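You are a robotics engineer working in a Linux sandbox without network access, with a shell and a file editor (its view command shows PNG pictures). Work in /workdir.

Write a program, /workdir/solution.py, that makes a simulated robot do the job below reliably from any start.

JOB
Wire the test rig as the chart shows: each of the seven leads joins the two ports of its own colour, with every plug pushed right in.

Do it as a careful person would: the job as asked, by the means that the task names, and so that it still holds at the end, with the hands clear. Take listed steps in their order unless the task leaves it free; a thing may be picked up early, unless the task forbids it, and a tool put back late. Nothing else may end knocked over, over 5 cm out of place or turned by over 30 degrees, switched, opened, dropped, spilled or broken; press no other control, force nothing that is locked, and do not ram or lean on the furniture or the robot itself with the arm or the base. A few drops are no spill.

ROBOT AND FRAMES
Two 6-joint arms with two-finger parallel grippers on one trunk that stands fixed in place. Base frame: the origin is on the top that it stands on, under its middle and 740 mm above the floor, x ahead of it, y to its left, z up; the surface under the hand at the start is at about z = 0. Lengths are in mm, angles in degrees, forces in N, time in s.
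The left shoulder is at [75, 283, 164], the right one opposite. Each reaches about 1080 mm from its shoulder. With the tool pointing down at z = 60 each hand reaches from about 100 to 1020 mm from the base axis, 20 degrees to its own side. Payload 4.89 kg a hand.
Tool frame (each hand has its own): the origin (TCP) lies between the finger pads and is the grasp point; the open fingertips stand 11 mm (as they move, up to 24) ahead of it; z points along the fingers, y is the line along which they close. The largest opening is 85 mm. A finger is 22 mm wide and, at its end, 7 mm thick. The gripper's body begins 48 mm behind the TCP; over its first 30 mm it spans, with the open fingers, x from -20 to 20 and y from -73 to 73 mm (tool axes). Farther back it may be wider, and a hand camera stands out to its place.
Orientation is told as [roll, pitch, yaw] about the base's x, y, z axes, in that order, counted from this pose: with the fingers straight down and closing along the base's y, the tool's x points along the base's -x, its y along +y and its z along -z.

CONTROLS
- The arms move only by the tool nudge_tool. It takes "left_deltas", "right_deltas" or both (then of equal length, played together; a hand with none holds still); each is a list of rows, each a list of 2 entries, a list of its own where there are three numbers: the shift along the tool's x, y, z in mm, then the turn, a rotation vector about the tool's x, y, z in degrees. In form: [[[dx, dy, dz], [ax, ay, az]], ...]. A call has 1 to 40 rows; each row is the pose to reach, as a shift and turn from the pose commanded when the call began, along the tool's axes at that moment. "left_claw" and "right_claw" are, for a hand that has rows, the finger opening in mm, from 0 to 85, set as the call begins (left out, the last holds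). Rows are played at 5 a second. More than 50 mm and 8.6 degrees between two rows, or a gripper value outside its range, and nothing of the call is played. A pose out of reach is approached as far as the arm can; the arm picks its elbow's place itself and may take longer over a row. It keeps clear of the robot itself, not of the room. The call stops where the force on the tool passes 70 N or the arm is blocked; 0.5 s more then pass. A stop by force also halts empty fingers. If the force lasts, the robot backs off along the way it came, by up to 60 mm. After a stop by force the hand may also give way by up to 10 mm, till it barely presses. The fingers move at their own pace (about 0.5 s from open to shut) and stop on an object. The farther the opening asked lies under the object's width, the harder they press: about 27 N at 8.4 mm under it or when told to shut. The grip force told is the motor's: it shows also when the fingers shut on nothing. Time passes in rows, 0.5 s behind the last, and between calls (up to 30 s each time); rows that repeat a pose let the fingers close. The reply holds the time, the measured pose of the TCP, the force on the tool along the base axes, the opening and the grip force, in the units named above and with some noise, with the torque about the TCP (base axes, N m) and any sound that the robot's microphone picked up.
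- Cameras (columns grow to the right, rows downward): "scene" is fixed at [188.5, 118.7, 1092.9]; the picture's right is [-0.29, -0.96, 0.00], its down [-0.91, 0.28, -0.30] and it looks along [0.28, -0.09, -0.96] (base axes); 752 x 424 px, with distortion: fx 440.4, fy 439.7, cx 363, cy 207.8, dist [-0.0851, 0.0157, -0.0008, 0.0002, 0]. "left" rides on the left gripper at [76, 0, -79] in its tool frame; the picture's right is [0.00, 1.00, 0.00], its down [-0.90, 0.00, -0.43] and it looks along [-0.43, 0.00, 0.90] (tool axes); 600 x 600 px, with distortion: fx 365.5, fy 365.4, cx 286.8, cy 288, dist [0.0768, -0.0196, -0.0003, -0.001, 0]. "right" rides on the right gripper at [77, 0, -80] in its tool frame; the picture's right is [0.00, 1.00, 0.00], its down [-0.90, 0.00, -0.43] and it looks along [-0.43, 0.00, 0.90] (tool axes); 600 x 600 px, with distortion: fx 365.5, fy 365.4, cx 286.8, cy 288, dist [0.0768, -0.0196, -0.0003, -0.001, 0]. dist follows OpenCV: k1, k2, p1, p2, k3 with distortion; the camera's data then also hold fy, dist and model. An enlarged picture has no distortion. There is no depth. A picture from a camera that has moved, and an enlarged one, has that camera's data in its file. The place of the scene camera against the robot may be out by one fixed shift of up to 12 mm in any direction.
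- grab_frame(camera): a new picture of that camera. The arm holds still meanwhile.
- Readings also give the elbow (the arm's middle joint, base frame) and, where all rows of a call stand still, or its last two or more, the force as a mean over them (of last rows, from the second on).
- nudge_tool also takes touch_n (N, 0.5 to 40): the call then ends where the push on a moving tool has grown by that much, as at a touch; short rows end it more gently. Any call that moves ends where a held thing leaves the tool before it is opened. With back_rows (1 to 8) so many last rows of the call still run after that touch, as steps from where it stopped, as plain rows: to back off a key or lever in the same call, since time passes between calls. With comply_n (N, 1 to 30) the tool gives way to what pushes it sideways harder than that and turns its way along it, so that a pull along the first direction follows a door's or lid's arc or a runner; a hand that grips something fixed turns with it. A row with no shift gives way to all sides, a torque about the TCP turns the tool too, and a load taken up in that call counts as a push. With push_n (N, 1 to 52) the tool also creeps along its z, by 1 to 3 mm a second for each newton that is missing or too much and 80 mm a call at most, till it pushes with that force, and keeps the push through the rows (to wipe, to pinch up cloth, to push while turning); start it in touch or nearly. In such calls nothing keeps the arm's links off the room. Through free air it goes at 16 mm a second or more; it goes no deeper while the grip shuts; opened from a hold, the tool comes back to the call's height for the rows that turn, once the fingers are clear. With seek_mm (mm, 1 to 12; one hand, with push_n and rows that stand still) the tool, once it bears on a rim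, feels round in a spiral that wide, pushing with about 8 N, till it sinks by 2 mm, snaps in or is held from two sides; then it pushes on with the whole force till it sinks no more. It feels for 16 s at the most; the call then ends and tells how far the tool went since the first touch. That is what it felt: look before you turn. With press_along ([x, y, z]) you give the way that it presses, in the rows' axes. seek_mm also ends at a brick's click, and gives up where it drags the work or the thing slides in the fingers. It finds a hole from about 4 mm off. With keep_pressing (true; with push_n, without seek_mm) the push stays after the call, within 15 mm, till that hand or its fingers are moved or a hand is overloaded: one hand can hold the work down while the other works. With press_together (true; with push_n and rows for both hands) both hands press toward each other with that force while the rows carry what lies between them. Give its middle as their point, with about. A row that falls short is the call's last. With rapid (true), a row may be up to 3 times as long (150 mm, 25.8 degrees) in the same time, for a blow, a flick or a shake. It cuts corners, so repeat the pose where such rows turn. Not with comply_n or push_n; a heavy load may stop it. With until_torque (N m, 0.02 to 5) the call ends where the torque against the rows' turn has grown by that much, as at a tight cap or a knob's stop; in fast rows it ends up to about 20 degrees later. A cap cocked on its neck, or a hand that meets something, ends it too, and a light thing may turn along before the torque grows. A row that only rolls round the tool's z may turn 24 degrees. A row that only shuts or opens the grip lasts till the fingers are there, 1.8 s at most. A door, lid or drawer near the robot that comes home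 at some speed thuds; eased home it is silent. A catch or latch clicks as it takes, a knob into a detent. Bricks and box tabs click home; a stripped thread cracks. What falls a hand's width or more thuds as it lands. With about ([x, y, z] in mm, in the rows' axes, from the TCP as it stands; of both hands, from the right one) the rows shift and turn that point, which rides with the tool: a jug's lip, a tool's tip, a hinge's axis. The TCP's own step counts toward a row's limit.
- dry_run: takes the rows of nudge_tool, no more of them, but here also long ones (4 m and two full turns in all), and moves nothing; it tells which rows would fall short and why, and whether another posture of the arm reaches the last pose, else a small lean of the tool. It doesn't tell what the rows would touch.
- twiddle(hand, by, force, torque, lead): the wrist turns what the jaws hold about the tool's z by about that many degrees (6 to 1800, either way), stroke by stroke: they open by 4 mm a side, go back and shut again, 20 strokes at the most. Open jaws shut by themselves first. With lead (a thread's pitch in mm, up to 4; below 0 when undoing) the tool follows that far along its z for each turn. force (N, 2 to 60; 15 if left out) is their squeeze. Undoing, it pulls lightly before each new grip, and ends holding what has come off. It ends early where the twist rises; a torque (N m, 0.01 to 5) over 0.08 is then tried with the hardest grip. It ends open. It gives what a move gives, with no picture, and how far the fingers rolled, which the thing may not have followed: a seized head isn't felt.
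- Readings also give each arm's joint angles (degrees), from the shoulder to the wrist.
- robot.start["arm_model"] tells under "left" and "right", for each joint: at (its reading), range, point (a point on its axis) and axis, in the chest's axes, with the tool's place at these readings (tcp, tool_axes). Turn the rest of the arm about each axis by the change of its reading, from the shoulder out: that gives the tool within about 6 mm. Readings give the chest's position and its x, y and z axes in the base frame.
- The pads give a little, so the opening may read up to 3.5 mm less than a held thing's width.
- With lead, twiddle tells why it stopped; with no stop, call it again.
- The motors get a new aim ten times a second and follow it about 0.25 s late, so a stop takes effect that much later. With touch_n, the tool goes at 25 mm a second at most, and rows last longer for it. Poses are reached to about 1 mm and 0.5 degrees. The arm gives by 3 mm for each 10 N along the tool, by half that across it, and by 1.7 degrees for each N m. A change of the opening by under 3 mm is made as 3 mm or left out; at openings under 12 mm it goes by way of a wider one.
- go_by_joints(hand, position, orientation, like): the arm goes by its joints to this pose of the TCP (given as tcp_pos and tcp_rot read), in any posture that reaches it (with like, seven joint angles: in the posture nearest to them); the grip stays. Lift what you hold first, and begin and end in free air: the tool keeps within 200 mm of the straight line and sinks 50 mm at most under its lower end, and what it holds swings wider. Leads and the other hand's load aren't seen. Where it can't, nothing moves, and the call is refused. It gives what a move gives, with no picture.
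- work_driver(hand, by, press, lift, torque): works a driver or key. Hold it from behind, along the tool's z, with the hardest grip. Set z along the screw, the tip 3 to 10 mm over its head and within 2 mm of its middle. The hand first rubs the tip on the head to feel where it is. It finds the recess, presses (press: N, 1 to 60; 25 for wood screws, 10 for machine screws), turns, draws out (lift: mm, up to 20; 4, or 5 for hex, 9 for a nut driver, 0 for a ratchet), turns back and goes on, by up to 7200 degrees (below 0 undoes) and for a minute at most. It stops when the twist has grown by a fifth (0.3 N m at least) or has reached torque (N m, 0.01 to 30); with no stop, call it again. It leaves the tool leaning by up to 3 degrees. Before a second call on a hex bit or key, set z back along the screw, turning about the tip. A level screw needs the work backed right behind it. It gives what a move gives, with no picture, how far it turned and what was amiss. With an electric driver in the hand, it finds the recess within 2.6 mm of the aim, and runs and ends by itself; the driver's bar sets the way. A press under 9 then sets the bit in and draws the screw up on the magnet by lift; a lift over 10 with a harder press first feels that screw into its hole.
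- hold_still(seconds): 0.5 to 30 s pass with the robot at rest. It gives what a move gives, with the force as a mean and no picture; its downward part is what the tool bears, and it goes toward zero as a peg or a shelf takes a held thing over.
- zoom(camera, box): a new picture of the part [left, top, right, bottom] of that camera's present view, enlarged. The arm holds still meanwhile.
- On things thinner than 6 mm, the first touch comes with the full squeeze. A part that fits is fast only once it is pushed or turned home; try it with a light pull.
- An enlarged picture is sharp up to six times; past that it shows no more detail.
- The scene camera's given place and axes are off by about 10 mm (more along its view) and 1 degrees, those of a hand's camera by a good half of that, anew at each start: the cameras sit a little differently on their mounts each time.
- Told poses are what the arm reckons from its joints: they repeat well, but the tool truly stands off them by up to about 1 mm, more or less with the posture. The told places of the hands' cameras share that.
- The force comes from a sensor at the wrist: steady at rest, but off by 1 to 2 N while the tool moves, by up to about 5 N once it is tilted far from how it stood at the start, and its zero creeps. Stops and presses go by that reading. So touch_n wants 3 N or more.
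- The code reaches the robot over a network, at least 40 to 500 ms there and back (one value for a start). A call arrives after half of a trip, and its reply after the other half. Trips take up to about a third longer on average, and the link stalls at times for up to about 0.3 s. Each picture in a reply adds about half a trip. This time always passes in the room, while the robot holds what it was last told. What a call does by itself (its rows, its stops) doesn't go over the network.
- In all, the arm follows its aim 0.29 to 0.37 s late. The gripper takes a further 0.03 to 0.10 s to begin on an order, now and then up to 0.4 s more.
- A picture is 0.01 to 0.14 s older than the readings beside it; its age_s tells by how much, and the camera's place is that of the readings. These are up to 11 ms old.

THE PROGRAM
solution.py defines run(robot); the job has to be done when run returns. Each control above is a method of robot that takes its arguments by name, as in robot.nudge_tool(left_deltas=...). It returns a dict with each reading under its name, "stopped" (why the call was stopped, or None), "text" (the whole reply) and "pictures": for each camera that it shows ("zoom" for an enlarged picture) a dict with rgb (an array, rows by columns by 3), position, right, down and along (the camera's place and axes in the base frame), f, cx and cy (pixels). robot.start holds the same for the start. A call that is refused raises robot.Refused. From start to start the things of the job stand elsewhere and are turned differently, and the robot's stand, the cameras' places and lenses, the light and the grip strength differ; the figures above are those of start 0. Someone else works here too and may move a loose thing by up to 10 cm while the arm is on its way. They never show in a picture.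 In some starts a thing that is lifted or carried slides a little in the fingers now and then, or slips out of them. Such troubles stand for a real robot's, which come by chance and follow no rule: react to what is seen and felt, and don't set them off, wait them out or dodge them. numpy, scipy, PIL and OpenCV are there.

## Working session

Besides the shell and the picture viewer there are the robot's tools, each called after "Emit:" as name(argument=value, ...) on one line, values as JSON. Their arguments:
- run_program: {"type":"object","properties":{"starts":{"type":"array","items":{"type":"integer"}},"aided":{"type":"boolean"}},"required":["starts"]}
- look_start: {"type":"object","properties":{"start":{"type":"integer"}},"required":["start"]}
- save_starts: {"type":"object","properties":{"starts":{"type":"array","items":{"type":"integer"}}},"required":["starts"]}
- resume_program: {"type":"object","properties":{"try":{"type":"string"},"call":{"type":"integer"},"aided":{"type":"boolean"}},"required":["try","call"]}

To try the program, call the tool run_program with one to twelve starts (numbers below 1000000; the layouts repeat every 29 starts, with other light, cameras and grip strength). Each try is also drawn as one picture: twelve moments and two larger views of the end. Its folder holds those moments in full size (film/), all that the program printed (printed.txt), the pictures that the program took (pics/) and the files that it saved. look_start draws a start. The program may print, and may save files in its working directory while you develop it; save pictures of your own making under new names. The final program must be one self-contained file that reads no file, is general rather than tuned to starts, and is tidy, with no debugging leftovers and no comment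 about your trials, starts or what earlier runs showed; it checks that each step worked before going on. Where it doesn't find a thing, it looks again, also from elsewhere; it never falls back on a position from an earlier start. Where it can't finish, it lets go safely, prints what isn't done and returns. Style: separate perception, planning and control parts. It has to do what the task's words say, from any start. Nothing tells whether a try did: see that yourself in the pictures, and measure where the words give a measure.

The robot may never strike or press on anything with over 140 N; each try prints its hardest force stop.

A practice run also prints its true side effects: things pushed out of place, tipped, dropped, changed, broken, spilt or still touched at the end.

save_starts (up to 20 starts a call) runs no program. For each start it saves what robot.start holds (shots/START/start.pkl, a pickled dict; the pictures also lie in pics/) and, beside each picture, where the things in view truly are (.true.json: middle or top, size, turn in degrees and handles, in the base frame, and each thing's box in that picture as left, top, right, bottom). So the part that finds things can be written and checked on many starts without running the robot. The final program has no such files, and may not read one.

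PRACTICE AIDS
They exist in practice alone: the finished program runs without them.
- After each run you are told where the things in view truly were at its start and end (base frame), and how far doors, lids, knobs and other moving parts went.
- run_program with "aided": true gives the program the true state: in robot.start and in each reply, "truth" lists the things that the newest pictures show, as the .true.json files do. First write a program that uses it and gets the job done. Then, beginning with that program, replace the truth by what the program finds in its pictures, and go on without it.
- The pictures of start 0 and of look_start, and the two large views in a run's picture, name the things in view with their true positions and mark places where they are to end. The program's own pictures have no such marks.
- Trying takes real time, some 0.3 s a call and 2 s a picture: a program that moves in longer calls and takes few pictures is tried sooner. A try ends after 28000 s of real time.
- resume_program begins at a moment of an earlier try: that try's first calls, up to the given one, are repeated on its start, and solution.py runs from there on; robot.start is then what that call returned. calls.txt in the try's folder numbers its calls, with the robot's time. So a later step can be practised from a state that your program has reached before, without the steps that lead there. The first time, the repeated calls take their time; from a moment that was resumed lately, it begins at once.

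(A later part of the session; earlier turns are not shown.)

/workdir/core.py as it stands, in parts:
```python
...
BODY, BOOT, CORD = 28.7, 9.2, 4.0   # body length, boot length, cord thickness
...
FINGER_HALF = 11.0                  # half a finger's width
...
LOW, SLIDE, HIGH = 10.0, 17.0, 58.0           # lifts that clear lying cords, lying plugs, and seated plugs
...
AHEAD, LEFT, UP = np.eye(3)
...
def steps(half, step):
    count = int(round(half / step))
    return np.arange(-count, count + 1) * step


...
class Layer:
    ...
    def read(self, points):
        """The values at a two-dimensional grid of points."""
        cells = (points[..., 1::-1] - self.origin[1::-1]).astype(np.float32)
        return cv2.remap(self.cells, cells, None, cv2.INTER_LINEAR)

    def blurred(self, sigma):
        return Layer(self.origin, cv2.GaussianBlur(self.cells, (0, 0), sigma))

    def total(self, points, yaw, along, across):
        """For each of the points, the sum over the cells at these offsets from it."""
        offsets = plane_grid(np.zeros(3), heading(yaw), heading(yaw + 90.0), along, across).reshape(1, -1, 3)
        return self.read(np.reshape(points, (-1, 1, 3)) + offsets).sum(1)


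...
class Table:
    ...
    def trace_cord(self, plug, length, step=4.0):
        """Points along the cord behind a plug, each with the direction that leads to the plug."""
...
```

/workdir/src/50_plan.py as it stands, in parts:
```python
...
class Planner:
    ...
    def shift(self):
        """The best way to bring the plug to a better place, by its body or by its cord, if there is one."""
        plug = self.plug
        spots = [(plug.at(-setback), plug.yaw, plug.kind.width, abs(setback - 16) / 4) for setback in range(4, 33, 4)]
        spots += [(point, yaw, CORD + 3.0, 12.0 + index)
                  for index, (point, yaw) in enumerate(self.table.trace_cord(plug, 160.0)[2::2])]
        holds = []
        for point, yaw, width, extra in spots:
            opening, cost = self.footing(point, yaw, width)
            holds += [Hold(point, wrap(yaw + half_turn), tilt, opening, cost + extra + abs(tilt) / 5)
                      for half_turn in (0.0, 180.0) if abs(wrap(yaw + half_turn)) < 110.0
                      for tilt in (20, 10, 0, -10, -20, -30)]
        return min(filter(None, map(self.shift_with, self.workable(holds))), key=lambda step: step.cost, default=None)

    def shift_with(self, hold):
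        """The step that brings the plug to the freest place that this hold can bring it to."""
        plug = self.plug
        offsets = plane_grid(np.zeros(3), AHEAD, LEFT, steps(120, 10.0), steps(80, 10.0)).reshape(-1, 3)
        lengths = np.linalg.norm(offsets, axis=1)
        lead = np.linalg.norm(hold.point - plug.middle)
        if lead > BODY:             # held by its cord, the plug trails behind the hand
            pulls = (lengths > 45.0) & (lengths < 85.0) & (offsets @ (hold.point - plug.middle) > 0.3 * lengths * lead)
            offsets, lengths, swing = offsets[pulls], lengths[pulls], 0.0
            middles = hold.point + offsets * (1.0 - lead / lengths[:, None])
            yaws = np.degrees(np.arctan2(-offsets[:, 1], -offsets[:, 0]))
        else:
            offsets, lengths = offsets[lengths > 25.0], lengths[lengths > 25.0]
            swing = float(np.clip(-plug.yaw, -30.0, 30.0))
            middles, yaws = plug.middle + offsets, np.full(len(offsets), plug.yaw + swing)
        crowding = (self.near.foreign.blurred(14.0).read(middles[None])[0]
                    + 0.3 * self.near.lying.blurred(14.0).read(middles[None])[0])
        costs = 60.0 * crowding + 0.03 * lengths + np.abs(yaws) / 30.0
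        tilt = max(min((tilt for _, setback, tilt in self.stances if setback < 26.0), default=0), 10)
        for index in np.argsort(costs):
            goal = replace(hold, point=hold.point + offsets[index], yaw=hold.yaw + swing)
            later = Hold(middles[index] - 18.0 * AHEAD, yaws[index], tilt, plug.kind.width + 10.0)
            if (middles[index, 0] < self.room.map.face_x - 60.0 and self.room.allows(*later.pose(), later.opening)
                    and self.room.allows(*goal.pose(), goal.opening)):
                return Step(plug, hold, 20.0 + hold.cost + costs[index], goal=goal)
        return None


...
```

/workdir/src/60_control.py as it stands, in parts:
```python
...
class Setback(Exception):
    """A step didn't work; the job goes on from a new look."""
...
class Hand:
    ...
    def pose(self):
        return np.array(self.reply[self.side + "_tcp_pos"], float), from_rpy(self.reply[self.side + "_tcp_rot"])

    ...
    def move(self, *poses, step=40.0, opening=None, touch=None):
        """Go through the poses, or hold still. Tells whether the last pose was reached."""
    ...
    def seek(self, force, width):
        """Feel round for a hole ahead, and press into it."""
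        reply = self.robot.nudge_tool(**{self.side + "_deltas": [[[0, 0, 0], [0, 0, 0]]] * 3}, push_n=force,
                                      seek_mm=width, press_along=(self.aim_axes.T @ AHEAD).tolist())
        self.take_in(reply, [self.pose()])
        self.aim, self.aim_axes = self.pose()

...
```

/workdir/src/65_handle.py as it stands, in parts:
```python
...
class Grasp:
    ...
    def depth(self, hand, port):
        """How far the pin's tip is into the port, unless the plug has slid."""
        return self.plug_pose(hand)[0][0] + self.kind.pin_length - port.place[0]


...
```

```bash
cd /workdir && cat src/60_control.py src/65_handle.py
```

```text
# =============================================================================
# Control: the hands
# =============================================================================

class Setback(Exception):
    """A step didn't work; the job goes on from a new look."""


class Mirage(Setback):
    """From close by there is no plug where the view from above showed one."""


class Hand:
    """One arm with its gripper and camera. It keeps track of the pose that was last commanded."""

    def __init__(self, robot, side, filled):
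        self.robot, self.side = robot, side
        self.reply = robot.start
        self.aim, self.aim_axes = self.pose()
        self.map = PortMap()
        self.room = Room(side, self.map, filled)
        self.sounds = []

    def pose(self):
        return np.array(self.reply[self.side + "_tcp_pos"], float), from_rpy(self.reply[self.side + "_tcp_rot"])

    @property
    def force(self):
        return np.array(self.reply[self.side + "_contact_force"], float)

    @property
    def opening(self):
        return float(self.reply[self.side + "_gripper_width"])

    def path(self, poses, step):
        """Poses no more than a step apart, from the present aim through the given ones."""
        path = [(self.aim, self.aim_axes)]
        for place, axes in poses:
            start, start_axes = path[-1]
            shift, swing = np.asarray(place, float) - start, turn_between(start_axes, axes)
            count = max(int(np.ceil(max(np.linalg.norm(shift) / step, np.linalg.norm(swing) / 8.0) - 0.01)), 1)
            path += [(start + shift * k / count, start_axes @ turn(swing * k / count)) for k in range(1, count + 1)]
        return path[1:]

    def rows(self, path):
        return [[(self.aim_axes.T @ (place - self.aim)).tolist(), turn_between(self.aim_axes, axes).tolist()]
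                for place, axes in path]

    def route(self, goal):
        """Poses that lead to the goal without brushing the rig, by a detour in front of it if need be."""
        for stand_off in (0.0, 60.0, 90.0, 120.0):
            poses = [([min(place[0], self.map.face_x - stand_off), *place[1:]], axes)
                     for place, axes in ((self.aim, self.aim_axes), goal) if stand_off] + [goal]
            if all(self.room.clears_rig(place, axes, self.opening) for place, axes in self.path(poses, 15.0)[2:-2]):
                break
        return [self.room.raised(*pose) for pose in self.path(poses, 40.0)]

    def reaches(self, *poses):
        text = self.robot.dry_run(**{self.side + "_deltas": self.rows(poses)})["text"]
        return "fall short" not in text

    def move(self, *poses, step=40.0, opening=None, touch=None):
        """Go through the poses, or hold still. Tells whether the last pose was reached."""
        path = self.path(poses or [(self.aim, self.aim_axes)], step)
        options = {} if touch is None else {"touch_n": touch}
        if opening is not None:
            options[self.side + "_claw"] = min(float(opening), 85.0)
        for first in range(0, len(path), 40):
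            part = path[first:first + 40]
            reply = self.robot.nudge_tool(**{self.side + "_deltas": self.rows(part)}, **options)
            if not self.take_in(reply, part):
                return False
        return True

    def must_move(self, *poses, **options):
        if not self.move(*poses, **options):
            raise Setback(self.reply["stopped"] or "the pose is out of reach")

    def set_fingers(self, opening):
        """Open or shut the fingers where they are, without pushing on anything."""
        place = self.pose()[0] if np.linalg.norm(self.force) > 4.0 else self.aim
        self.move(*[(place, self.aim_axes)] * 2, opening=opening)

    def give_slack(self):
        """Yield to what holds the hand back; a cord that has caught on a finger drops off once it is slack."""
        pull = np.linalg.norm(self.force)
        if pull > 3.0:
            self.move((self.aim + 22.0 * self.force / pull, self.aim_axes), step=8.0, touch=min(pull + 6.0, 40.0))

    def seek(self, force, width):
        """Feel round for a hole ahead, and press into it."""
        reply = self.robot.nudge_tool(**{self.side + "_deltas": [[[0, 0, 0], [0, 0, 0]]] * 3}, push_n=force,
                                      seek_mm=width, press_along=(self.aim_axes.T @ AHEAD).tolist())
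        self.take_in(reply, [self.pose()])
        self.aim, self.aim_axes = self.pose()

    def take_in(self, reply, path):
        """Bring the aim up to date after a call that played the path."""
        self.reply = reply
        self.sounds += [str(reply["heard"])] if "heard" in reply else []
        place, axes = self.pose()
        if reply["stopped"] and "row's line" in reply["stopped"]:
            fine = self.path(path, 0.1)
            self.aim, self.aim_axes = min(fine, key=lambda pose: np.linalg.norm(pose[0] - place))
            return False
        if reply["stopped"] or self.side + " hand out of reach" in reply["text"]:
            self.aim, self.aim_axes = place, axes
            return False
        self.aim, self.aim_axes = path[-1]
        if np.linalg.norm(self.force) < 5.0:
            share = 1.0 if np.linalg.norm(place - self.aim) > 2.0 else 0.2
            self.aim = self.aim + share * (place - self.aim)
            self.aim_axes = self.aim_axes @ turn(share * turn_between(self.aim_axes, axes))
        return True

    def view_of(self, picture):
        place, axes = self.pose()
        fingers = [place + finger_outline(self.opening, sign) @ axes.T for sign in (-1, 1)]
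        return View(picture, self.map.mount, fingers)

    def look(self):
        return self.view_of(self.robot.grab_frame(camera=self.side)["pictures"][self.side])

    def look_closely(self, point, radius):
        """An enlarged picture of what lies within the radius of a point."""
        picture = self.robot.start["pictures"][self.side]
        place, axes = self.pose()
        start_place = np.array(self.robot.start[self.side + "_tcp_pos"], float)
        start_axes = from_rpy(self.robot.start[self.side + "_tcp_rot"])
        as_at_start = start_place + start_axes @ axes.T @ (point - place)
        view = View(picture, self.map.mount)
        size = view.rgb.shape[0]
        half = np.clip(radius * view.focal[0] / np.linalg.norm(as_at_start - view.place), size / 12, size / 2)
        middle = np.clip(view.project(as_at_start), half, size - half)
        box = [int(v) for v in (*(middle - half), *(middle + half))]
        return self.view_of(self.robot.zoom(camera=self.side, box=box)["pictures"]["zoom"])


def move_together(ways, opening=85.0):
    """Move empty hands at once, each through its own poses, no farther than to a touch."""
    paths = {hand: hand.path(poses, 40.0) for hand, poses in ways.items()}
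    length = max(len(path) for path in paths.values())
    options = {"touch_n": 10.0}
    for hand, path in paths.items():
        options[hand.side + "_deltas"] = hand.rows(path + path[-1:] * (length - len(path)))
        options[hand.side + "_claw"] = opening
    reply = next(iter(ways)).robot.nudge_tool(**options)
    return all([hand.take_in(reply, path) for hand, path in paths.items()])


def travel(goals, opening=85.0):
    """Bring empty hands to their goals, shedding cords that hold them back. Tells whether they got there."""
    for _ in range(4):
        if move_together({hand: hand.route(goal) for hand, goal in goals.items()}, opening):
            return True
        for hand in goals:
            hand.give_slack()
    return False


# =============================================================================
# Control: handling a plug
# =============================================================================

@dataclass
class Grasp:
    """How a plug sits in the hand: its front and its axes in the tool frame."""
    kind: Kind
    front: np.ndarray
    axes: np.ndarray

    @classmethod
    def of(cls, hand, kind, front, axes):
        place, tool_axes = hand.pose()
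        return cls(kind, tool_axes.T @ (front - place), tool_axes.T @ axes)

    def plug_pose(self, hand):
        place, axes = hand.pose()
        return place + axes @ self.front, axes @ self.axes

    def tool_pose(self, front):
        """The tool's pose that puts the plug's front there, pointing at the rig."""
        return front - self.axes.T @ self.front, self.axes.T

    def depth(self, hand, port):
        """How far the pin's tip is into the port, unless the plug has slid."""
        return self.plug_pose(hand)[0][0] + self.kind.pin_length - port.place[0]


def reach_in(hand, hold):
    """Come down shut where nothing hangs, go across, and open, which pushes hanging cords aside."""
    hand.must_move(*hand.route(hold.pose(HIGH, hold.entry)), opening=0.0)
    hand.must_move(hold.pose(SLIDE, hold.entry), hold.pose(SLIDE), step=8.0, touch=7.0)
    hand.set_fingers(hold.opening)


def grip(hand, hold, leeway, lift=0.0, rise=0.0):
    """Feel down to the table, or to what lies that far above it, rise a little, and shut the fingers."""
    hand.must_move(hold.pose(SLIDE - 4.0), step=8.0, touch=8.0)
    hand.move(hold.pose(lift - 3.0), step=2.0, touch=4.5)
    if hand.pose()[0][2] - hold.pose(lift)[0][2] > leeway:
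        raise Setback("a finger landed on something")
    hand.move((hand.aim + rise * UP, hand.aim_axes))
    hand.set_fingers(0.0)
    if hand.opening < CORD / 2:
        raise Setback("the fingers shut on nothing")


def take(hand, plug, hold):
    """Grip a plug by its body, and see how it sits in the fingers."""
    kind, table_z = plug.kind, hand.map.table_z()
    reach_in(hand, hold)
    front, axes, quality = find_lying_plug(hand.look_closely(plug.middle, 36.0), plug, table_z)
    if quality < SURE:
        raise Mirage("no plug lies there")
    point = front - np.linalg.norm(hold.point - plug.front) * axes[:, 0] - table_z * UP
    hold = replace(hold, point=point, yaw=np.degrees(np.arctan2(axes[1, 0], axes[0, 0])))
    square = replace(hold, tilt=hold.tilt + np.degrees(np.arcsin(axes[2, 0])))
    grip(hand, square if hand.room.allows(*square.pose(), hold.opening) else hold, leeway=2.2,
         lift=max(point[2] - kind.height / 2 - 1.0, 0.0), rise=0.8)
    if abs(hand.opening - kind.width) > 1.5:
        raise Setback("the fingers hold something else than the plug's body")
    place, tool_axes = hand.pose()
    front = front - tool_axes[:, 1] * (tool_axes[:, 1] @ (front - place))
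    view = hand.look_closely(front - 10.0 * axes[:, 0], 27.0)
    fit = fit_lying_plug(view, kind.held, front, axes, (1.5, 0.6, 0.05, 2.0, 0.8), table_z)
    if fit[2] < CLEAR:
        fit = max(fit, fit_plug(view, kind.held, front, axes, (3.0, 0.6, 2.0, 6.0, 0.8)), key=lambda fit: fit[2])
    if fit[2] < SURE:
        raise Setback("the plug isn't between the fingers")
    return Grasp.of(hand, kind, *fit[:2])


def lift_out(hand, hold):
    """Bring what the hand holds out from under the hanging cords, and up."""
    place, axes = hand.aim, hand.aim_axes
    hand.must_move(*[(place + offset, axes) for offset in (LOW * UP, LOW * UP + hold.entry, HIGH * UP + hold.entry)],
                   step=8.0, touch=7.0)


def lay_down(hand, hold, offset=0.0):
    """Lower what the hand holds until it is on the table, and let go."""
    hand.move(hold.pose(1.5, offset), step=6.0, touch=5.0)
    let_go(hand)


def let_go(hand):
    """Open the fingers a little and rise out of the cords."""
    hand.set_fingers(max(hand.opening + 8.0, 14.0))
    for _ in range(4):
        rise = max(HIGH + FINGER_TIP + 30.0 - hand.aim[2], 10.0)
        if hand.move((hand.aim + rise * UP - 6.0 * AHEAD, hand.aim_axes), step=15.0, touch=8.0):
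            break
        hand.give_slack()


def line_up(hand, grasp, port):
    """Hold the plug on the port's axis, with its pin's tip a little way off."""
    if not hand.room.allows_push(port, *grasp.tool_pose(port.place), margin=2.0):
        raise Setback("held like this, the plug leaves the hand no room at the port")
    front = port.place - (grasp.kind.pin_length + 7.0) * AHEAD
    hand.must_move(grasp.tool_pose(front), step=8.0, touch=8.0)
    for _ in range(3):
        error = (grasp.plug_pose(hand)[0] - front) * (LEFT + UP)
        if np.abs(error).max() < 0.4:
            break
        hand.move((hand.aim - error, hand.aim_axes))


def look_again(hand, grasp):
    """The grasp as it is now; a plug may slide in the fingers on its way."""
    kind, (front, axes) = grasp.kind.held, grasp.plug_pose(hand)
    view = hand.look_closely(front - 10.0 * axes[:, 0], 30.0)
    unmoved = fit_plug(view, kind, front, axes, (0.3, 0.3, 0.05, 0.5, 0.5))
    moved = fit_plug(view, kind, front, axes, (3.0, 0.4, 1.2, 5.0, 0.8))
    if unmoved[2] > max(moved[2] - 0.06, SURE):
        return grasp
    if moved[2] < CLEAR - 0.05:
        raise Setback("the plug has slipped")
    return Grasp.of(hand, grasp.kind, *moved[:2])


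def start_in(hand, grasp, port):
    """Put the pin into the port's mouth."""
    for attempt in range(2):
        hand.move((hand.aim + (6.5 - grasp.depth(hand, port)) * AHEAD, hand.aim_axes), step=1.5, touch=15.0)
        if grasp.depth(hand, port) > 2.8:
            return
        if attempt == 0:
            hand.seek(force=10.0, width=4.0)
    raise Setback("the pin doesn't find the hole")


def push_home(hand, grasp, port):
    """Push harder and harder until the plug snaps in, and once more. The arm gives, so more travel is more force."""
    home = np.array([grasp.tool_pose(port.place)[0][0], *hand.aim[1:]])
    for beyond in (3.5, 6.0, 8.5, 11.0, 13.5, 16.0):
        if grasp.depth(hand, port) > grasp.kind.pin_length + 2.5 or hand.force[0] < -42.0:
            break
        last = "snap" in hand.sounds
        hand.move((home + beyond * AHEAD, hand.aim_axes), step=1.5, touch=24.0)
        if last:
            break
    snapped = "snap" in hand.sounds
    let_go(hand)
    return snapped


def waiting_pose(grasp, port):
    return grasp.tool_pose(port.place - (grasp.kind.pin_length + 32.0) * AHEAD + 22.0 * UP)


def bring_to_port(hand, grasp, port):
    """Carry a plug to its port, and start it in."""
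    hand.must_move(*hand.route(waiting_pose(grasp, port)), step=10.0, touch=8.0)
    line_up(hand, grasp, port)
    seen = look_again(hand, grasp)
    if seen is not grasp:
        line_up(hand, seen, port)
    hand.sounds.clear()
    start_in(hand, seen, port)
    return seen


def put_back(hand, grasp, step):
    """Draw a plug away from the rig and lay it down where it came from."""
    place, axes = hand.aim, hand.aim_axes
    waiting = waiting_pose(grasp, step.port)[0]
    back, out = np.minimum(place, [waiting[0], np.inf, np.inf]), np.maximum(place[2], waiting[2])
    hand.move(hand.room.raised(place + (back - place) / 2, axes), hand.room.raised(np.array([*back[:2], out]), axes),
              step=8.0, touch=25.0)
    hand.move(*hand.route(step.hold.pose(HIGH, step.hold.entry)), step=10.0, touch=8.0)
    lay_down(hand, step.hold, step.hold.entry)


def plug_in(hand, step):
    """Take a plug and put it into its port. Tells whether it was heard to snap home."""
    grasp = take(hand, step.plug, step.hold)
    lift_out(hand, step.hold)
    try:
        grasp = bring_to_port(hand, grasp, step.port)
    except Setback:
        if hand.opening > CORD / 2:
            put_back(hand, grasp, step)
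        raise
    return push_home(hand, grasp, step.port)


def shift_plug(hand, step):
    """Carry a plug to a better place, or drag it there by its cord."""
    hold, goal = step.hold, step.goal
    reach_in(hand, hold)
    grip(hand, hold, leeway=7.0)
    if hand.opening > CORD + 3.0:
        lift_out(hand, hold)
        hand.move(*hand.route(goal.pose(HIGH)), step=10.0, touch=7.0)
    else:
        hand.move(hold.pose(LOW / 2), goal.pose(LOW / 2), step=8.0, touch=6.0)
    lay_down(hand, goal, (hand.aim - goal.pose()[0]) * (AHEAD + LEFT))


def look_at_port(hand, port):
    """The front and the axes of the plug in a port, or None if the port is empty."""
    place, axes = pose_at_port(port, 24.0, 17)
    if not travel({hand: (place + 24.0 * UP, axes)}, port.kind.width + 18.0):
        raise Setback("the hand doesn't get to the port")
    return fit_plug_in_port(hand.look_closely(port.place - 18.0 * AHEAD, 32.0), port)


def push_again(hand, port, front, axes):
    """Grip a plug that is part of the way in, deeply, and push. Tells whether it was heard to snap home."""
    stances = hand.room.stances(port, DEEPER)
    if not stances:
        raise Setback("the hand has no room at the port")
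    _, setback, tilt = stances[0]
    place, tool_axes = pose_at_port(port, setback, tilt, DEEPER)
    place = place + (front - setback * axes[:, 0]) - (port.place - setback * AHEAD)
    hand.must_move((place + 25.0 * UP, tool_axes), opening=port.kind.width + 9.0)
    hand.must_move((place, tool_axes), step=5.0, touch=6.0)
    grasp = Grasp.of(hand, port.kind, front, axes)
    hand.set_fingers(0.0)
    if abs(hand.opening - port.kind.width) > 1.5:
        raise Setback("the fingers don't hold the plug in the port")
    hand.sounds.clear()
    hand.move(grasp.tool_pose(np.array([front[0], *port.place[1:]])), step=2.0, touch=10.0)
    return push_home(hand, grasp, port)
```

```bash
cd /workdir && cat src/35_fit.py src/70_ports.py src/80_work.py src/90_run.py; cat build.py; cat t20.py; cat dev.py; cat rec.py
```

```text
# =============================================================================
# Perception: a plug from close by
# =============================================================================

SURE, CLEAR = 0.34, 0.5              # qualities of a fit that shows a plug, and of one that needs no second try


def plug_parts(kind):
    """Cord, boot, body, collar and pin in the plug's own frame, each as sections from a rear rim on."""
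    def section(x, width, height, rounding=None):
        angles = np.radians(np.arange(0, 360, 15) + 7.5)
        circle, half = np.column_stack([np.cos(angles), np.sin(angles)]), np.array([width, height]) / 2
        rim = circle * half if rounding is None else np.sign(circle) * (half - rounding) + rounding * circle
        limit = kind.width / 2 - kind.dent
        return np.column_stack([np.full(len(rim), x), np.clip(rim[:, 0], -limit, limit), rim[:, 1]])

    rear, bevel = -BODY - BOOT, 0.9
    body = [section(x, kind.width - inset, kind.height - inset, 1.2 if kind.flat else None) for x, inset in
            ((bevel - BODY, 0.0), (-BODY, 2 * bevel), (-kind.collar - bevel, 0.0), (-kind.collar, 2 * bevel))]
    collar = [section(x, kind.width - 0.7, kind.height - 0.7) for x in (-kind.collar, 0.0)]
    pin = [section(x, kind.pin_width - inset, kind.pin_height - inset, 0.3 if kind.flat else None)
           for x, inset in ((0.0, 0.0), (kind.pin_length - bevel, 0.0), (kind.pin_length, bevel))]
    return ([[section(x, CORD, CORD) for x in (rear - 25.0, rear)],
             [section(x, size, size) for x, size in zip((rear, -BODY), BOOT_WIDTHS)], body]
            + [collar] * bool(kind.collar) + [pin])


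def plug_edges(view, kind, front, axes):
    """Points on the plug's edges as seen from behind, in its own frame, with their normals in the picture."""
    points, normals, nearer = [], [], []
    for sections in plug_parts(kind):
        for corners in (sections[0], np.vstack(sections)):
            pixels = view.project(front + corners @ axes.T).astype(np.float32)
            order = cv2.convexHull(pixels, returnPoints=False)[:, 0]
            ends = np.r_[order, order[0]]
            lengths = np.linalg.norm(np.diff(corners[ends], axis=0), axis=1)
            tangents = np.diff(pixels[ends], axis=0)
            tangents /= np.linalg.norm(tangents, axis=1, keepdims=True) + 1e-9
            run = np.r_[0.0, np.cumsum(np.minimum(lengths, 12.0))]
            for distance in np.arange(0.2, run[-1], 0.6) if nearer else []:
                k = np.searchsorted(run, distance) - 1
                share = (distance - run[k]) / (run[k + 1] - run[k])
                pixel = (1 - share) * pixels[ends[k]] + share * pixels[ends[k + 1]]
                if all(cv2.pointPolygonTest(hull, tuple(map(float, pixel)), True) < -2 for hull in nearer):
                    points.append((1 - share) * corners[ends[k]] + share * corners[ends[k + 1]])
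                    normals.append([tangents[k, 1], -tangents[k, 0]])
        nearer.append(pixels[order])
    return np.array(points), np.array(normals)


def nudged(front, axes, change):
    """A plug's pose after a shift along its axes, then a pitch and a yaw about its body's middle."""
    turned = axes @ turn([0.0, *change[3:]])
    return front + axes @ change[:3] + (turned - axes)[:, 0] * BODY / 2, turned


def fit_plug(view, kind, front, axes, spread):
    """The pose near the given one that lays the plug's edges onto the picture's, and how well it does."""
    image = cv2.GaussianBlur(np.log(view.rgb.astype(np.float32) + 20.0), (0, 0), 1.5)
    slopes = [cv2.Sobel(image, -1, *order) / 8 for order in ((1, 0), (0, 1))]
    scale = view.focal[0] / np.linalg.norm(front - view.place)
    offsets = steps(10.0, 0.05)
    random = np.random.default_rng(0)
    spread, total = np.array(spread, float), np.zeros(5)
    for narrowing in (1.0, 0.25):
        points, normals = plug_edges(view, kind, *nudged(front, axes, total))

        def pixels_after(change):
            place, turned = nudged(front, axes, total + change)
            return view.project(place + points @ turned.T)

        pixels = pixels_after(np.zeros(5))
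        rates = np.array([np.sum((pixels_after(unit) - pixels) * normals, 1) for unit in np.eye(5)]) / scale
        lines = (pixels[:, None] + scale * offsets[None, :, None] * normals[:, None]).astype(np.float32)
        along_x, along_y = (cv2.remap(slope, lines, None, cv2.INTER_LINEAR) for slope in slopes)
        edges = np.linalg.norm(along_x * normals[:, None, :1] + along_y * normals[:, None, 1:], axis=2) * scale
        edges = edges / (edges + 0.5)
        best, reach = np.zeros(5), spread * narrowing
        for blur, count in ((8, 6000), (5, 2000), (3, 1000), (2, 1000), (1, 1000), (1, 1000)):
            smooth = ndimage.gaussian_filter1d(edges, max(blur * narrowing, 1.0), axis=1)
            changes = best + reach * random.standard_normal((count, 5))
            cells = np.clip(np.rint(changes @ rates / 0.05).astype(int) + len(offsets) // 2, 0, len(offsets) - 1)
            fits = smooth[np.arange(len(points)), cells].mean(1)
            scores = fits - 0.004 * np.sum(((total + changes) / spread) ** 2, 1)
            best, quality = changes[scores.argmax()], fits[scores.argmax()]
            reach = np.minimum(reach, [1.0, 1.0, 1.0, 3.0, 3.0]) / 2
        total = total + best
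    return (*nudged(front, axes, total), float(quality))


def fit_lying_plug(view, kind, front, axes, spread, table_z):
    """As fit_plug, for a plug that rests on the table with its lowest part."""
    undersides = np.array([(-BODY, 0.0, -kind.height / 2), (0.0, 0.0, -kind.height / 2),
                           (kind.pin_length, 0.0, -kind.pin_height / 2)])
    for narrowing in (1.0, 0.3):
        front, axes, quality = fit_plug(view, kind, front, axes, np.multiply(spread, narrowing))
        ray = front - view.place
        front = front + ray * (table_z - front[2] - np.min(undersides @ axes[2])) / ray[2]
    return front, axes, quality


def find_lying_plug(view, plug, table_z):
    """Fit a plug that was seen from above. It may have been pushed since, and a cord may hold one end up."""
    def fit(yaw, pitch, reach):
        axes = turn((plug.yaw + yaw) * UP) @ turn(-pitch * LEFT)
        front = plug.front + max(BODY * axes[2, 0], 0.0) * UP
        return fit_lying_plug(view, plug.kind, front, axes, (reach, reach, 0.05, 1.3 * reach, 2.0 * reach), table_z)

    fits = [fit(0.0, 0.0, 2.0)]
    if fits[0][2] < CLEAR:
        fits += [fit(yaw, pitch, 4.0) for yaw in (-18.0, 0.0, 18.0) for pitch in (10.0, 0.0, -11.0, -22.0)]
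    return max(fits, key=lambda fit: fit[2])


def hole_shows(view, port):
    """Whether the bright lower rim of a port's hole is in sight. Any plug in the port hides it."""
    rim = port.place - port.kind.pin_height / 2 * UP
    image, _ = view.sample(plane_grid(rim, UP, LEFT, steps(1.6, 0.1), steps(0.6, 0.2)))
    profile = np.log(image.mean(1) + 20.0)
    return np.abs(profile[6:] - profile[:-6]).max() > 0.3


def fit_plug_in_port(view, port):
    """The front and the axes of the plug that is all or part of the way into a port, if there is one."""
    body = replace(port.kind, pin_length=1.0)
    fits = []
    for share, droop in ((0.0, 0.0), (0.3, 0.0), (0.35, 5.0), (0.6, 2.0), (0.85, 6.0)):
        axes = turn(-droop * LEFT)
        front = port.place - share * port.kind.pin_length * axes[:, 0]
        fits.append(fit_plug(view, body, front, axes, (1.2, 0.5, 0.1 + share / 2, 0.5 + 4 * share, 1.5 + 3 * share)))
    front, axes, quality = max(fits, key=lambda fit: fit[2])
    return (front, axes) if quality > (CLEAR if hole_shows(view, port) else SURE) else None


# =============================================================================
# The job
# =============================================================================

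def first_look(hands):
    """Draw straight back from the chart, then look ahead from the home lanes until both cameras have seen ports."""
    lanes = {hand: HOME_LANE * OUTWARD[hand.side] for hand in hands}
    move_together({hand: [([min(hand.aim[0] - 30.0, 450.0), y, hand.aim[2]], attitude())
                          for y in (hand.aim[1], lanes[hand])] for hand in hands})
    for x, z, tilt in ((350.0, 230.0, 15), (420.0, 220.0, 25), (290.0, 220.0, 0), (500.0, 220.0, 30)):
        move_together({hand: [([x, lanes[hand], z], attitude(tilt))] for hand in hands})
        for hand in hands:
            hand.map.add(hand.look())
        if all(len(hand.map.ports) > 1 for hand in hands):
            return True
    return False


def calibrate(hands):
    """Look at the ports from many sides, which fixes both their places and the cameras' mounts."""
    stances = ((10, 0, 0, 280), (25, 0, 20, 250), (30, 25, 0, 250), (40, 0, 0, 230), (30, -25, 0, 250),
               (25, 0, -20, 250))
    for tilt, yaw, roll, distance in stances:
        goals = {}
        for hand in hands:
            outward = OUTWARD[hand.side]
            target = np.array([hand.map.face_x, hand.room.end() - 150.0 * outward, PORT_HEIGHT])
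            pose = camera_on(target, distance, attitude(tilt, yaw * outward, roll * outward))
            goals[hand] = [hand.room.nearest_fit(*pose)]
        move_together(goals)
        for hand in hands:
            hand.map.add(hand.look())


def rest_pose(hand):
    return hand.room.nearest_fit([hand.map.face_x - 80.0, hand.room.end(), 220.0], attitude())


def sweep_ports(hand, distance):
    """Pass along the rig from its end inward, then back with a close look at each of the hand's ports."""
    def look_from(y, height, tilt):
        hand.move(hand.room.nearest_fit([hand.map.face_x - distance, y, height], attitude(tilt)))
        hand.map.add(hand.look())

    colours, outward = SERVES[hand.side], OUTWARD[hand.side]
    for y in hand.room.end() - outward * np.arange(0.0, 600.0, 85.0):
        look_from(y, 140.0, 20)
        if not hand.map.lacks(colours, sightings=3):
            break
    for y in sorted((p.place[1] for c in colours for p in hand.map.of_colour(c)), key=lambda y: y * outward):
        look_from(y, 80.0, 12)
    travel({hand: rest_pose(hand)})


def find_ports(hands):
    """Map the ports for both hands. Tells whether each hand knows all of its own."""
    if not first_look(hands):
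        return False
    calibrate(hands)
    move_together({hand: [rest_pose(hand)] for hand in hands})
    for hand in hands:
        for distance in (55.0, 80.0, 65.0):
            sweep_ports(hand, distance)
            if not hand.map.lacks(SERVES[hand.side], sightings=3):
                break
    return not any(hand.map.lacks(SERVES[hand.side], sightings=2) for hand in hands)


def survey(hands, stance):
    """Pictures of the table from above. Each stance looks from other places."""
    left, right = hands
    back, aside, height = ((28, 0, 225), (90, 45, 250), (40, -50, 190), (150, -20, 290))[stance % 4]
    views = []
    for insets in ((0.0, 330.0), (165.0, 165.0), (330.0, 0.0)):
        travel({hand: hand.room.nearest_fit(
            [hand.map.face_x - back, hand.room.end() - (inset + aside) * OUTWARD[hand.side], height], attitude(-25))
            for hand, inset in zip(hands, insets)})
        views += [hand.look() for hand in hands]
    face = left.map.face_x
    return Table(views, (face - 340.0, right.room.end() - 190.0), (face, left.room.end() + 190.0), left.room.filled)


class Job:
    """Keeps track of which ports are wired, and works until all of them are seen to be."""

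    def __init__(self, hands, filled):
        self.hands = hands
        self.hand_for = {colour: hand for hand in hands for colour in SERVES[hand.side]}
        self.ports = [port for colour, hand in self.hand_for.items() for port in hand.map.of_colour(colour)]
        self.filled = filled        # ports with a plug in them
        self.home = set()           # those whose plug is right in
        self.unsure = set()         # those that need a look
        self.failures, self.mirages = [], []
        self.looks = 0              # since the last plug went in, those that led to nothing

    def make_way(self, hand):
        for other in self.hands:
            if other is not hand and abs(other.aim[1] - other.room.end()) > 70.0:
                travel({other: rest_pose(other)})

    def check(self, port):
        """Look at a port, and push its plug home if it is only part of the way in."""
        hand = self.hand_for[port.colour]
        self.make_way(hand)
        for attempt in range(4):
            plug = look_at_port(hand, port)
            (self.filled.add if plug else self.filled.discard)(port)
            right_in = plug and port.place[0] - plug[0][0] < (1.8 if port in self.home else 0.9)
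            (self.home.add if right_in else self.home.discard)(port)
            if right_in or not plug or attempt == 3:
                break
            if push_again(hand, port, *plug):
                self.home.add(port)

    def loose_plugs(self, table, free):
        """For each colour, the clearest plugs on the table, as many as it has free ports."""
        loose = []
        for colour, ports in free.items():
            plugs = table.plugs(colour)
            for plug in plugs:
                plug.score -= 0.12 * sum(np.linalg.norm(plug.middle - other.middle) < 8.0 for other in self.mirages)
            plugs.sort(key=lambda plug: -plug.score)
            loose += [plug for plug in plugs[:len(ports)] if plug.score > max(0.54 - 0.04 * self.looks, 0.3)]
        return loose

    def plan(self, table):
        free = {}
        for port in self.ports:
            if port not in self.filled:
                free.setdefault(port.colour, []).append(port)
        rooms = {colour: hand.room for colour, hand in self.hand_for.items()}
        return next_step(rooms, table, self.loose_plugs(table, free), free, self.failures)

    def perform(self, step):
        hand = self.hand_for[step.plug.colour]
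        self.make_way(hand)
        if not hand.reaches(step.hold.pose()):
            raise Setback("the plug is out of reach")
        if step.goal:
            shift_plug(hand, step)
            self.failures.append(step)
            return
        (self.home if plug_in(hand, step) else self.unsure).add(step.port)
        self.filled.add(step.port)
        self.looks = 0

    def attempt(self, action, subject):
        """Do something; if it doesn't work, get the hands free again."""
        try:
            action(subject)
        except Setback as setback:
            print("setback:", setback)
            if isinstance(subject, Step):
                self.learn(subject, setback)
            for hand in self.hands:
                if hand.aim[2] < HIGH + FINGER_TIP + 25.0:
                    let_go(hand)

    def learn(self, step, setback):
        self.failures.append(step)
        if isinstance(setback, Mirage):
            self.mirages.append(step.plug)
            self.looks += 1
        if step.port and np.linalg.norm(self.hand_for[step.plug.colour].aim - step.port.place) < 60.0:
            self.unsure.add(step.port)

    def check_ports(self, ports):
        for port in sorted(ports, key=lambda port: port.place[1]):
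            self.attempt(self.check, port)
        self.unsure.clear()

    def work(self):
        for _ in range(70):
            self.check_ports(self.unsure)
            if len(self.filled) == len(self.ports):
                self.check_ports(self.ports)
                if len(self.filled) == len(self.ports):
                    return
            step = self.plan(survey(self.hands, self.looks))
            if step:
                self.attempt(self.perform, step)
                continue
            self.looks += 1
            if self.looks > 12:
                return
            if self.looks % 4 == 2:
                self.unsure.update(port for port in self.ports if port not in self.home)

    def undone(self):
        return [colour for colour in KINDS if sum(port.colour == colour for port in self.home) < 2]


def run(robot):
    filled = set()
    hands = [Hand(robot, side, filled) for side in SERVES]
    if not find_ports(hands):
        print("Not done: no lead is plugged in, as the ports weren't all found.")
        return
    job = Job(hands, filled)
    try:
        job.work()
    except robot.Refused as refusal:
        print("refused:", refusal)
        for hand in hands:
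            let_go(hand)
    travel({hand: rest_pose(hand) for hand in hands})
    print("Not done: the leads " + ", ".join(job.undone()) if job.undone() else "All seven leads are plugged in.")
import sys,glob
dev=sys.argv[1:] 
src=''.join(open(f).read() for f in sorted(glob.glob('src/*.py')))
open('core.py','w').write(src)
if dev:
    src+='\n'+open('rec.py').read()
    for d in dev:
        if d!='rec': src+='\n'+open(d).read()
    src+='\n_run=run\ndef run(robot):\n    _run(Rec(robot))\n'
open('solution.py','w').write(src)
# replay the planner: t20.py RUN call...
from t12 import *
def states(d):
    out={}
    with open(d+'/state.pkl','rb') as f:
        while True:
            try: n,fl=pickle.load(f); out[n]=fl
            except EOFError: return out
def replay(d,calls,draw=True,half=210):
    L,hands,job=setup(d); S=states(d); ims=[]
    for i in calls:
        job.filled.clear(); job.filled.update(job.ports[k] for k in S[i])
        T,views=table_at(L,hands,i); t=time.time()
        free={}
        for p in job.ports:
            if p not in job.filled: free.setdefault(p.colour,[]).append(p)
        print(i,{c:[(p.front[:2].round(),round(p.yaw),round(p.score,2)) for p in T.plugs(c)[:3]] for c in free})
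        s=job.plan(T); print('   ->',s and (s.plug.colour,'port' if s.port else s.goal.point-s.hold.point,s.hold.point,round(s.hold.yaw),s.hold.tilt,round(s.cost,1)),'%.1fs'%(time.time()-t))
        c=s.plug.colour if s else list(free)[0]; pl=T.plugs(c)
        im,g,P=photo(views,hands,0.7,pl[0].front[1]-50 if pl else None,half)
        if pl:
            for q,_ in T.trace_cord(pl[0],300): cv2.circle(im,P(q),1,(0,255,0),-1)
        if s: draw_step(im,P,s)
        ims.append(im)
    mont(ims,3,'v/a.png'); return L,hands,job,T
if __name__=='__main__': replay('runs/'+sys.argv[1],list(map(int,sys.argv[2:])))
import pickle as _pk2, time as _tm
np.set_printoptions(precision=1,suppress=True,linewidth=220)
_out=open('notes.txt','w'); _N=[0]; _H=[]
def _say(*a): print('%4d'%_N[0],*a,file=_out,flush=True)
_put0=Rec._put
def _put(s,n,kw,r): _N[0]+=n!='start'; _put0(s,n,kw,r)
Rec._put=_put
def _ang(a): return np.array([np.degrees(np.arcsin(a[2,0])),np.degrees(np.arctan2(a[1,0],a[0,0]))])
def _wrap(name,after,owner=None):
    f=getattr(owner,name) if owner else globals()[name]
    def g(*a,**k):
        try: r=f(*a,**k)
        except Setback as e: _say(' !',name,str(e)[:90]); raise
        after(r,*a); return r
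    if owner: setattr(owner,name,g)
    else: globals()[name]=g
def _cal(r,hands):
    _H[:]=hands
    _pk2.dump({h.side:(h.map.mount,[(p.colour,p.place,len(p.sightings)) for p in h.map.ports]) for h in hands},open('cal.pkl','wb'))
    _say('cal',[(h.side,round(h.map.error,2),round(h.map.table_z(),2),h.map.lacks(SERVES[h.side],3)) for h in hands])
_wrap('find_ports',_cal)
def _plan(s,job,table):
    _pk2.dump((_N[0],[job.ports.index(p) for p in job.filled]),open('state.pkl','ab'))
    if not s: return _say('no step')
    h=s.hold; _say('STEP t%.0f'%_H[0].reply['time_s'],s.plug.colour,s.plug.front[:2],'yaw %.0f sc %.2f'%(s.plug.yaw,s.plug.score),('-> %.0f'%s.port.place[1]) if s.port else ('SHIFT',s.goal.point-h.point),'tilt',h.tilt,'open %.0f cost %.1f sb %.0f'%(h.opening,s.cost,np.linalg.norm(h.point-s.plug.front)),'entry',h.entry[:2])
_wrap('plan',_plan,Job)
_wrap('find_lying_plug',lambda r,v,p,*_:_say('  find',turn(p.yaw*UP).T@(r[0]-p.front),_ang(r[1])-[0,p.yaw],'q%.2f'%r[2]))
_wrap('fit_lying_plug',lambda r,v,k,f,a,*_:k.dent and _say('  fit',a.T@(r[0]-f),_ang(r[1])-[0,_ang(a)[1]],'q%.2f'%r[2]))
_wrap('grip',lambda r,h,hold,*_:_say('  grip z %.1f w %.1f tilt %.0f'%(h.pose()[0][2]-hold.pose()[0][2],h.opening,hold.tilt),h.reply[h.side+'_finger_force']))
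_fits=[]
_wrap('fit_plug',lambda r,v,k,f,a,s:_fits.append((a.T@(r[0]-f),_ang(r[1])-_ang(a),round(r[2],2))))
_wrap('look_again',lambda r,h,g:_say('  again',_fits[-2][2],*_fits[-1],'SLID' if r is not g else ''))
_wrap('start_in',lambda r,h,g,p:_say('  start %.1f'%g.depth(h,p),h.force))
_wrap('seek',lambda r,h:_say('  SEEK',h.force,h.reply['stopped']),Hand)
_gs=Hand.give_slack
def _give(s): _say(' ! SLACK',s.aim,s.force,(s.reply['stopped'] or '')[:60]); _gs(s)
Hand.give_slack=_give
_mv=Hand.move; _tr=[]
def _move(s,*p,**k):
    r=_mv(s,*p,**k); _tr.append(round(-s.force[0])); return r
Hand.move=_move
_ph=push_home
def push_home(h,g,p):
    _tr.clear(); r=_ph(h,g,p); _say('  push',_tr[:-2],'over %.1f'%(g.depth(h,p)+6-g.kind.pin_length),h.sounds,'' if r else 'NOSNAP'); return r
_wrap('fit_plug_in_port',lambda r,v,p:_say('  port',p.colour,'%.0f'%p.place[1],*((r[0]-p.place,_ang(r[1])) if r else ['EMPTY']),'q%.2f'%max(f[2] for f in _fits[-5:])))
for _n in('plug_in','shift_plug','push_again','look_at_port'): _wrap(_n,lambda *a:None)
import pickle as _pk, cv2 as _cv
class Rec:
    """dev only: logs every reply"""
    def __init__(s,robot,name='log.pkl'):
        s._r=robot; s.start=robot.start; s.Refused=robot.Refused; s._f=open(name,'wb'); s._put('start',{},robot.start)
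    def _put(s,n,kw,r):
        q=dict(r); q['pictures']={c:{**p,'rgb':_cv.imencode('.png',p['rgb'])[1].tobytes()} for c,p in r.get('pictures',{}).items()}
        _pk.dump((n,kw,q),s._f); s._f.flush()
    def __getattr__(s,n):
        f=getattr(s._r,n)
        def g(**kw):
            r=f(**kw); s._put(n,kw,r); return r
        return g
def load_log(path):
    import numpy as np
    out=[]
    with open(path,'rb') as f:
        while True:
            try: n,kw,r=_pk.load(f)
            except EOFError: break
            for p in r['pictures'].values(): p['rgb']=_cv.imdecode(np.frombuffer(p['rgb'],np.uint8),1)
            out.append((n,kw,r))
    return out
```

```bash
cd /workdir && cp -r src old4 && python3 - <<'EOF'
import re
def sub(path, old, new):
    s=open(path).read(); assert s.count(old)==1,(path,old,s.count(old)); open(path,'w').write(s.replace(old,new))
sub('src/65_handle.py','''    for attempt in range(2):
        hand.move((hand.aim + (6.5 - grasp.depth(hand, port)) * AHEAD, hand.aim_axes), step=1.5, touch=15.0)
        if grasp.depth(hand, port) > 2.8:
            return
        if attempt == 0:
            hand.seek(force=10.0, width=4.0)
    raise Setback("the pin doesn't find the hole")
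''','''    def advance():
        hand.move((hand.aim + (6.5 - grasp.depth(hand, port)) * AHEAD, hand.aim_axes), step=1.5, touch=15.0)
        return grasp.depth(hand, port)

    if advance() < 2.8:
        hand.seek(force=10.0, width=4.0)
        if advance() < 1.5:
            raise Setback("the pin doesn't find the hole")
''')
sub('src/60_control.py','if pull > 3.0:','if pull > 4.0:')
sub('src/50_plan.py','''        spots += [(point, yaw, CORD + 3.0, 12.0 + index)
                  for index, (point, yaw) in enumerate(self.table.trace_cord(plug, 160.0)[2::2])]
''','''        for index, (point, yaw) in enumerate(self.table.trace_cord(plug, 320.0)[2::2]):
            covered = self.near.hanging.total(point, yaw, steps(FINGER_HALF, 1.0), steps(7, 1.0))[0]
            spots.append((point, yaw, CORD + 3.0, 12.0 + index + min(0.3 * covered, 18.0)))
''')
sub('src/50_plan.py','''        crowding = (self.near.foreign.blurred(14.0).read(middles[None])[0]
                    + 0.3 * self.near.lying.blurred(14.0).read(middles[None])[0])
''','''        crowding = sum(weight * layer.blurred(14.0).read(middles[None])[0] for weight, layer in
                       ((1.0, self.near.foreign), (0.3, self.near.lying), (0.7, self.near.hanging)))
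''')
sub('src/65_handle.py','goal.pose(LOW / 2), step=8.0, touch=6.0)','goal.pose(LOW / 2), step=8.0, touch=9.0)')
EOF
python3 build.py rec dev.py; cat t12.py; python3 t20.py 033_start118 334 578; grep -n "STEP\|!\|no step" runs/033_start118/notes.txt | cut -c1-200
```

```text
import sys
from t11 import *
from t7 import overlay,ang
def zoom_at(L,hands,i):
    h=[h for h in hands if h.side==L[i][1]['camera']][0]
    h.reply=[L[j][2] for j in range(i) if L[j][0]=='nudge_tool'][-1]
    return h,h.view_of(L[i][2]['pictures']['zoom'])
if __name__=='__main__':
    L,hands,job=setup(sys.argv[1]); ims=[]
    for i in map(int,sys.argv[2:]):
        h,v=zoom_at(L,hands,i); ims.append((255*(v.rgb[...,::-1]/255.)**0.7).astype(np.uint8))
    mont(ims,3,'v/a.png')
334 {'purple': [(array([433., 448.]), 13, 0.95)], 'white': [(array([308., 162.]), -12, 0.79), (array([291., 199.]), -21, 0.73)], 'red': [(array([300.,  39.]), 0, 0.88), (array([301., -27.]), -3, 0.82)], 'blue': [(array([ 369., -186.]), -32, 0.92), (array([301., -28.]), -15, 0.35)], 'green': [(array([ 414., -215.]), 1, 0.9), (array([ 235., -309.]), -90, 0.35)]}
   -> ('green', 'port', array([ 395.2, -215.6,    4.5]), 1, 12, np.float64(0.5)) 2.9s
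578 {'purple': [(array([425., 512.]), 106, 0.69)]}
   -> ('purple', array([ 10., -60.,   0.]), array([407.1, 315.4,   2. ]), -23, 10, np.float64(68.9)) 0.5s
2:  90 STEP t158 green [ 386.8 -285.6] yaw -22 sc 0.90 -> -288 tilt 12 open 19 cost 0.5 sb 19 entry [0. 0.]
9: 122 STEP t244 blue [401.9 -98. ] yaw -11 sc 0.94 -> -87 tilt 12 open 30 cost 0.5 sb 19 entry [0. 0.]
16: 151 STEP t318 black [407.3 324.7] yaw 1 sc 0.92 -> 400 tilt 12 open 20 cost 0.5 sb 19 entry [0. 0.]
24: 185 STEP t399 black [409.  253.5] yaw -22 sc 0.92 -> 316 tilt 12 open 20 cost 0.5 sb 19 entry [0. 0.]
31: 213 STEP t464 purple [429.4 443.6] yaw -1 sc 0.96 -> 274 tilt 12 open 26 cost 0.5 sb 19 entry [0. 0.]
37: 233  ! start_in the pin doesn't find the hole
38: 238  ! plug_in the pin doesn't find the hole
39: 247 STEP t560 purple [427.9 508. ] yaw 18 sc 0.96 -> 487 tilt 12 open 26 cost 0.5 sb 19 entry [0. 0.]
46: 275 STEP t626 yellow [390.5  95.1] yaw -1 sc 0.87 -> 80 tilt 12 open 21 cost 0.5 sb 19 entry [0. 0.]
53: 303 STEP t697 yellow [392.7 162.8] yaw -9 sc 0.91 -> 232 tilt 12 open 21 cost 0.5 sb 19 entry [0. 0.]
60: 334 STEP t769 purple [433.1 447.6] yaw 13 sc 0.95 ('SHIFT', array([-50.,  60.,   0.])) tilt 0 open 17 cost 37.9 sb 50 entry [-2.2  7.7]
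62: 355 STEP t827 green [ 414.4 -215.3] yaw 1 sc 0.90 -> -44 tilt 12 open 19 cost 0.5 sb 19 entry [0. 0.]
69: 389 STEP t909 white [290.8 199.4] yaw -21 sc 0.70 -> 192 tilt 8 open 21 cost 2.7 sb 19 entry [2.8 7.5]
76: 418 STEP t980 purple [426.5 495.8] yaw 21 sc 0.83 -> 274 tilt 12 open 26 cost 4.6 sb 22 entry [-8.6 22.4]
78: 423  ! plug_in no plug lies there
79: 434 STEP t1033 blue [ 369.3 -186.7] yaw -34 sc 0.92 -> -181 tilt 21 open 30 cost 2.8 sb 19 entry [0. 0.]
86: 463 STEP t1112 red [301.5 -27.6] yaw -3 sc 0.86 -> -3 tilt 12 open 21 cost 0.5 sb 19 entry [0. 0.]
93: 495 STEP t1189 red [343.6  99.1] yaw 41 sc 0.89 -> 149 tilt 12 open 21 cost 5.8 sb 25 entry [ -5.6 -20.9]
100: 528 STEP t1270 white [292.2 126.9] yaw -61 sc 0.67 ('SHIFT', array([40., 20.,  0.])) tilt 0 open 15 cost 34.4 sb 8 entry [24.5 13.5]
102: 550 STEP t1331 white [330.1 135.3] yaw -43 sc 0.72 -> 40 tilt 12 open 21 cost 2.5 sb 19 entry [ 3.8 12.9]
109: 578 no step
110: 587 no step
112: 598 no step
113: 607 no step
114: 616 no step
115: 625 no step
117: 636 no step
118: 645 no step
119: 654 no step
120: 663 no step
122: 674 no step
123: 683 no step
124: 692 no step
```

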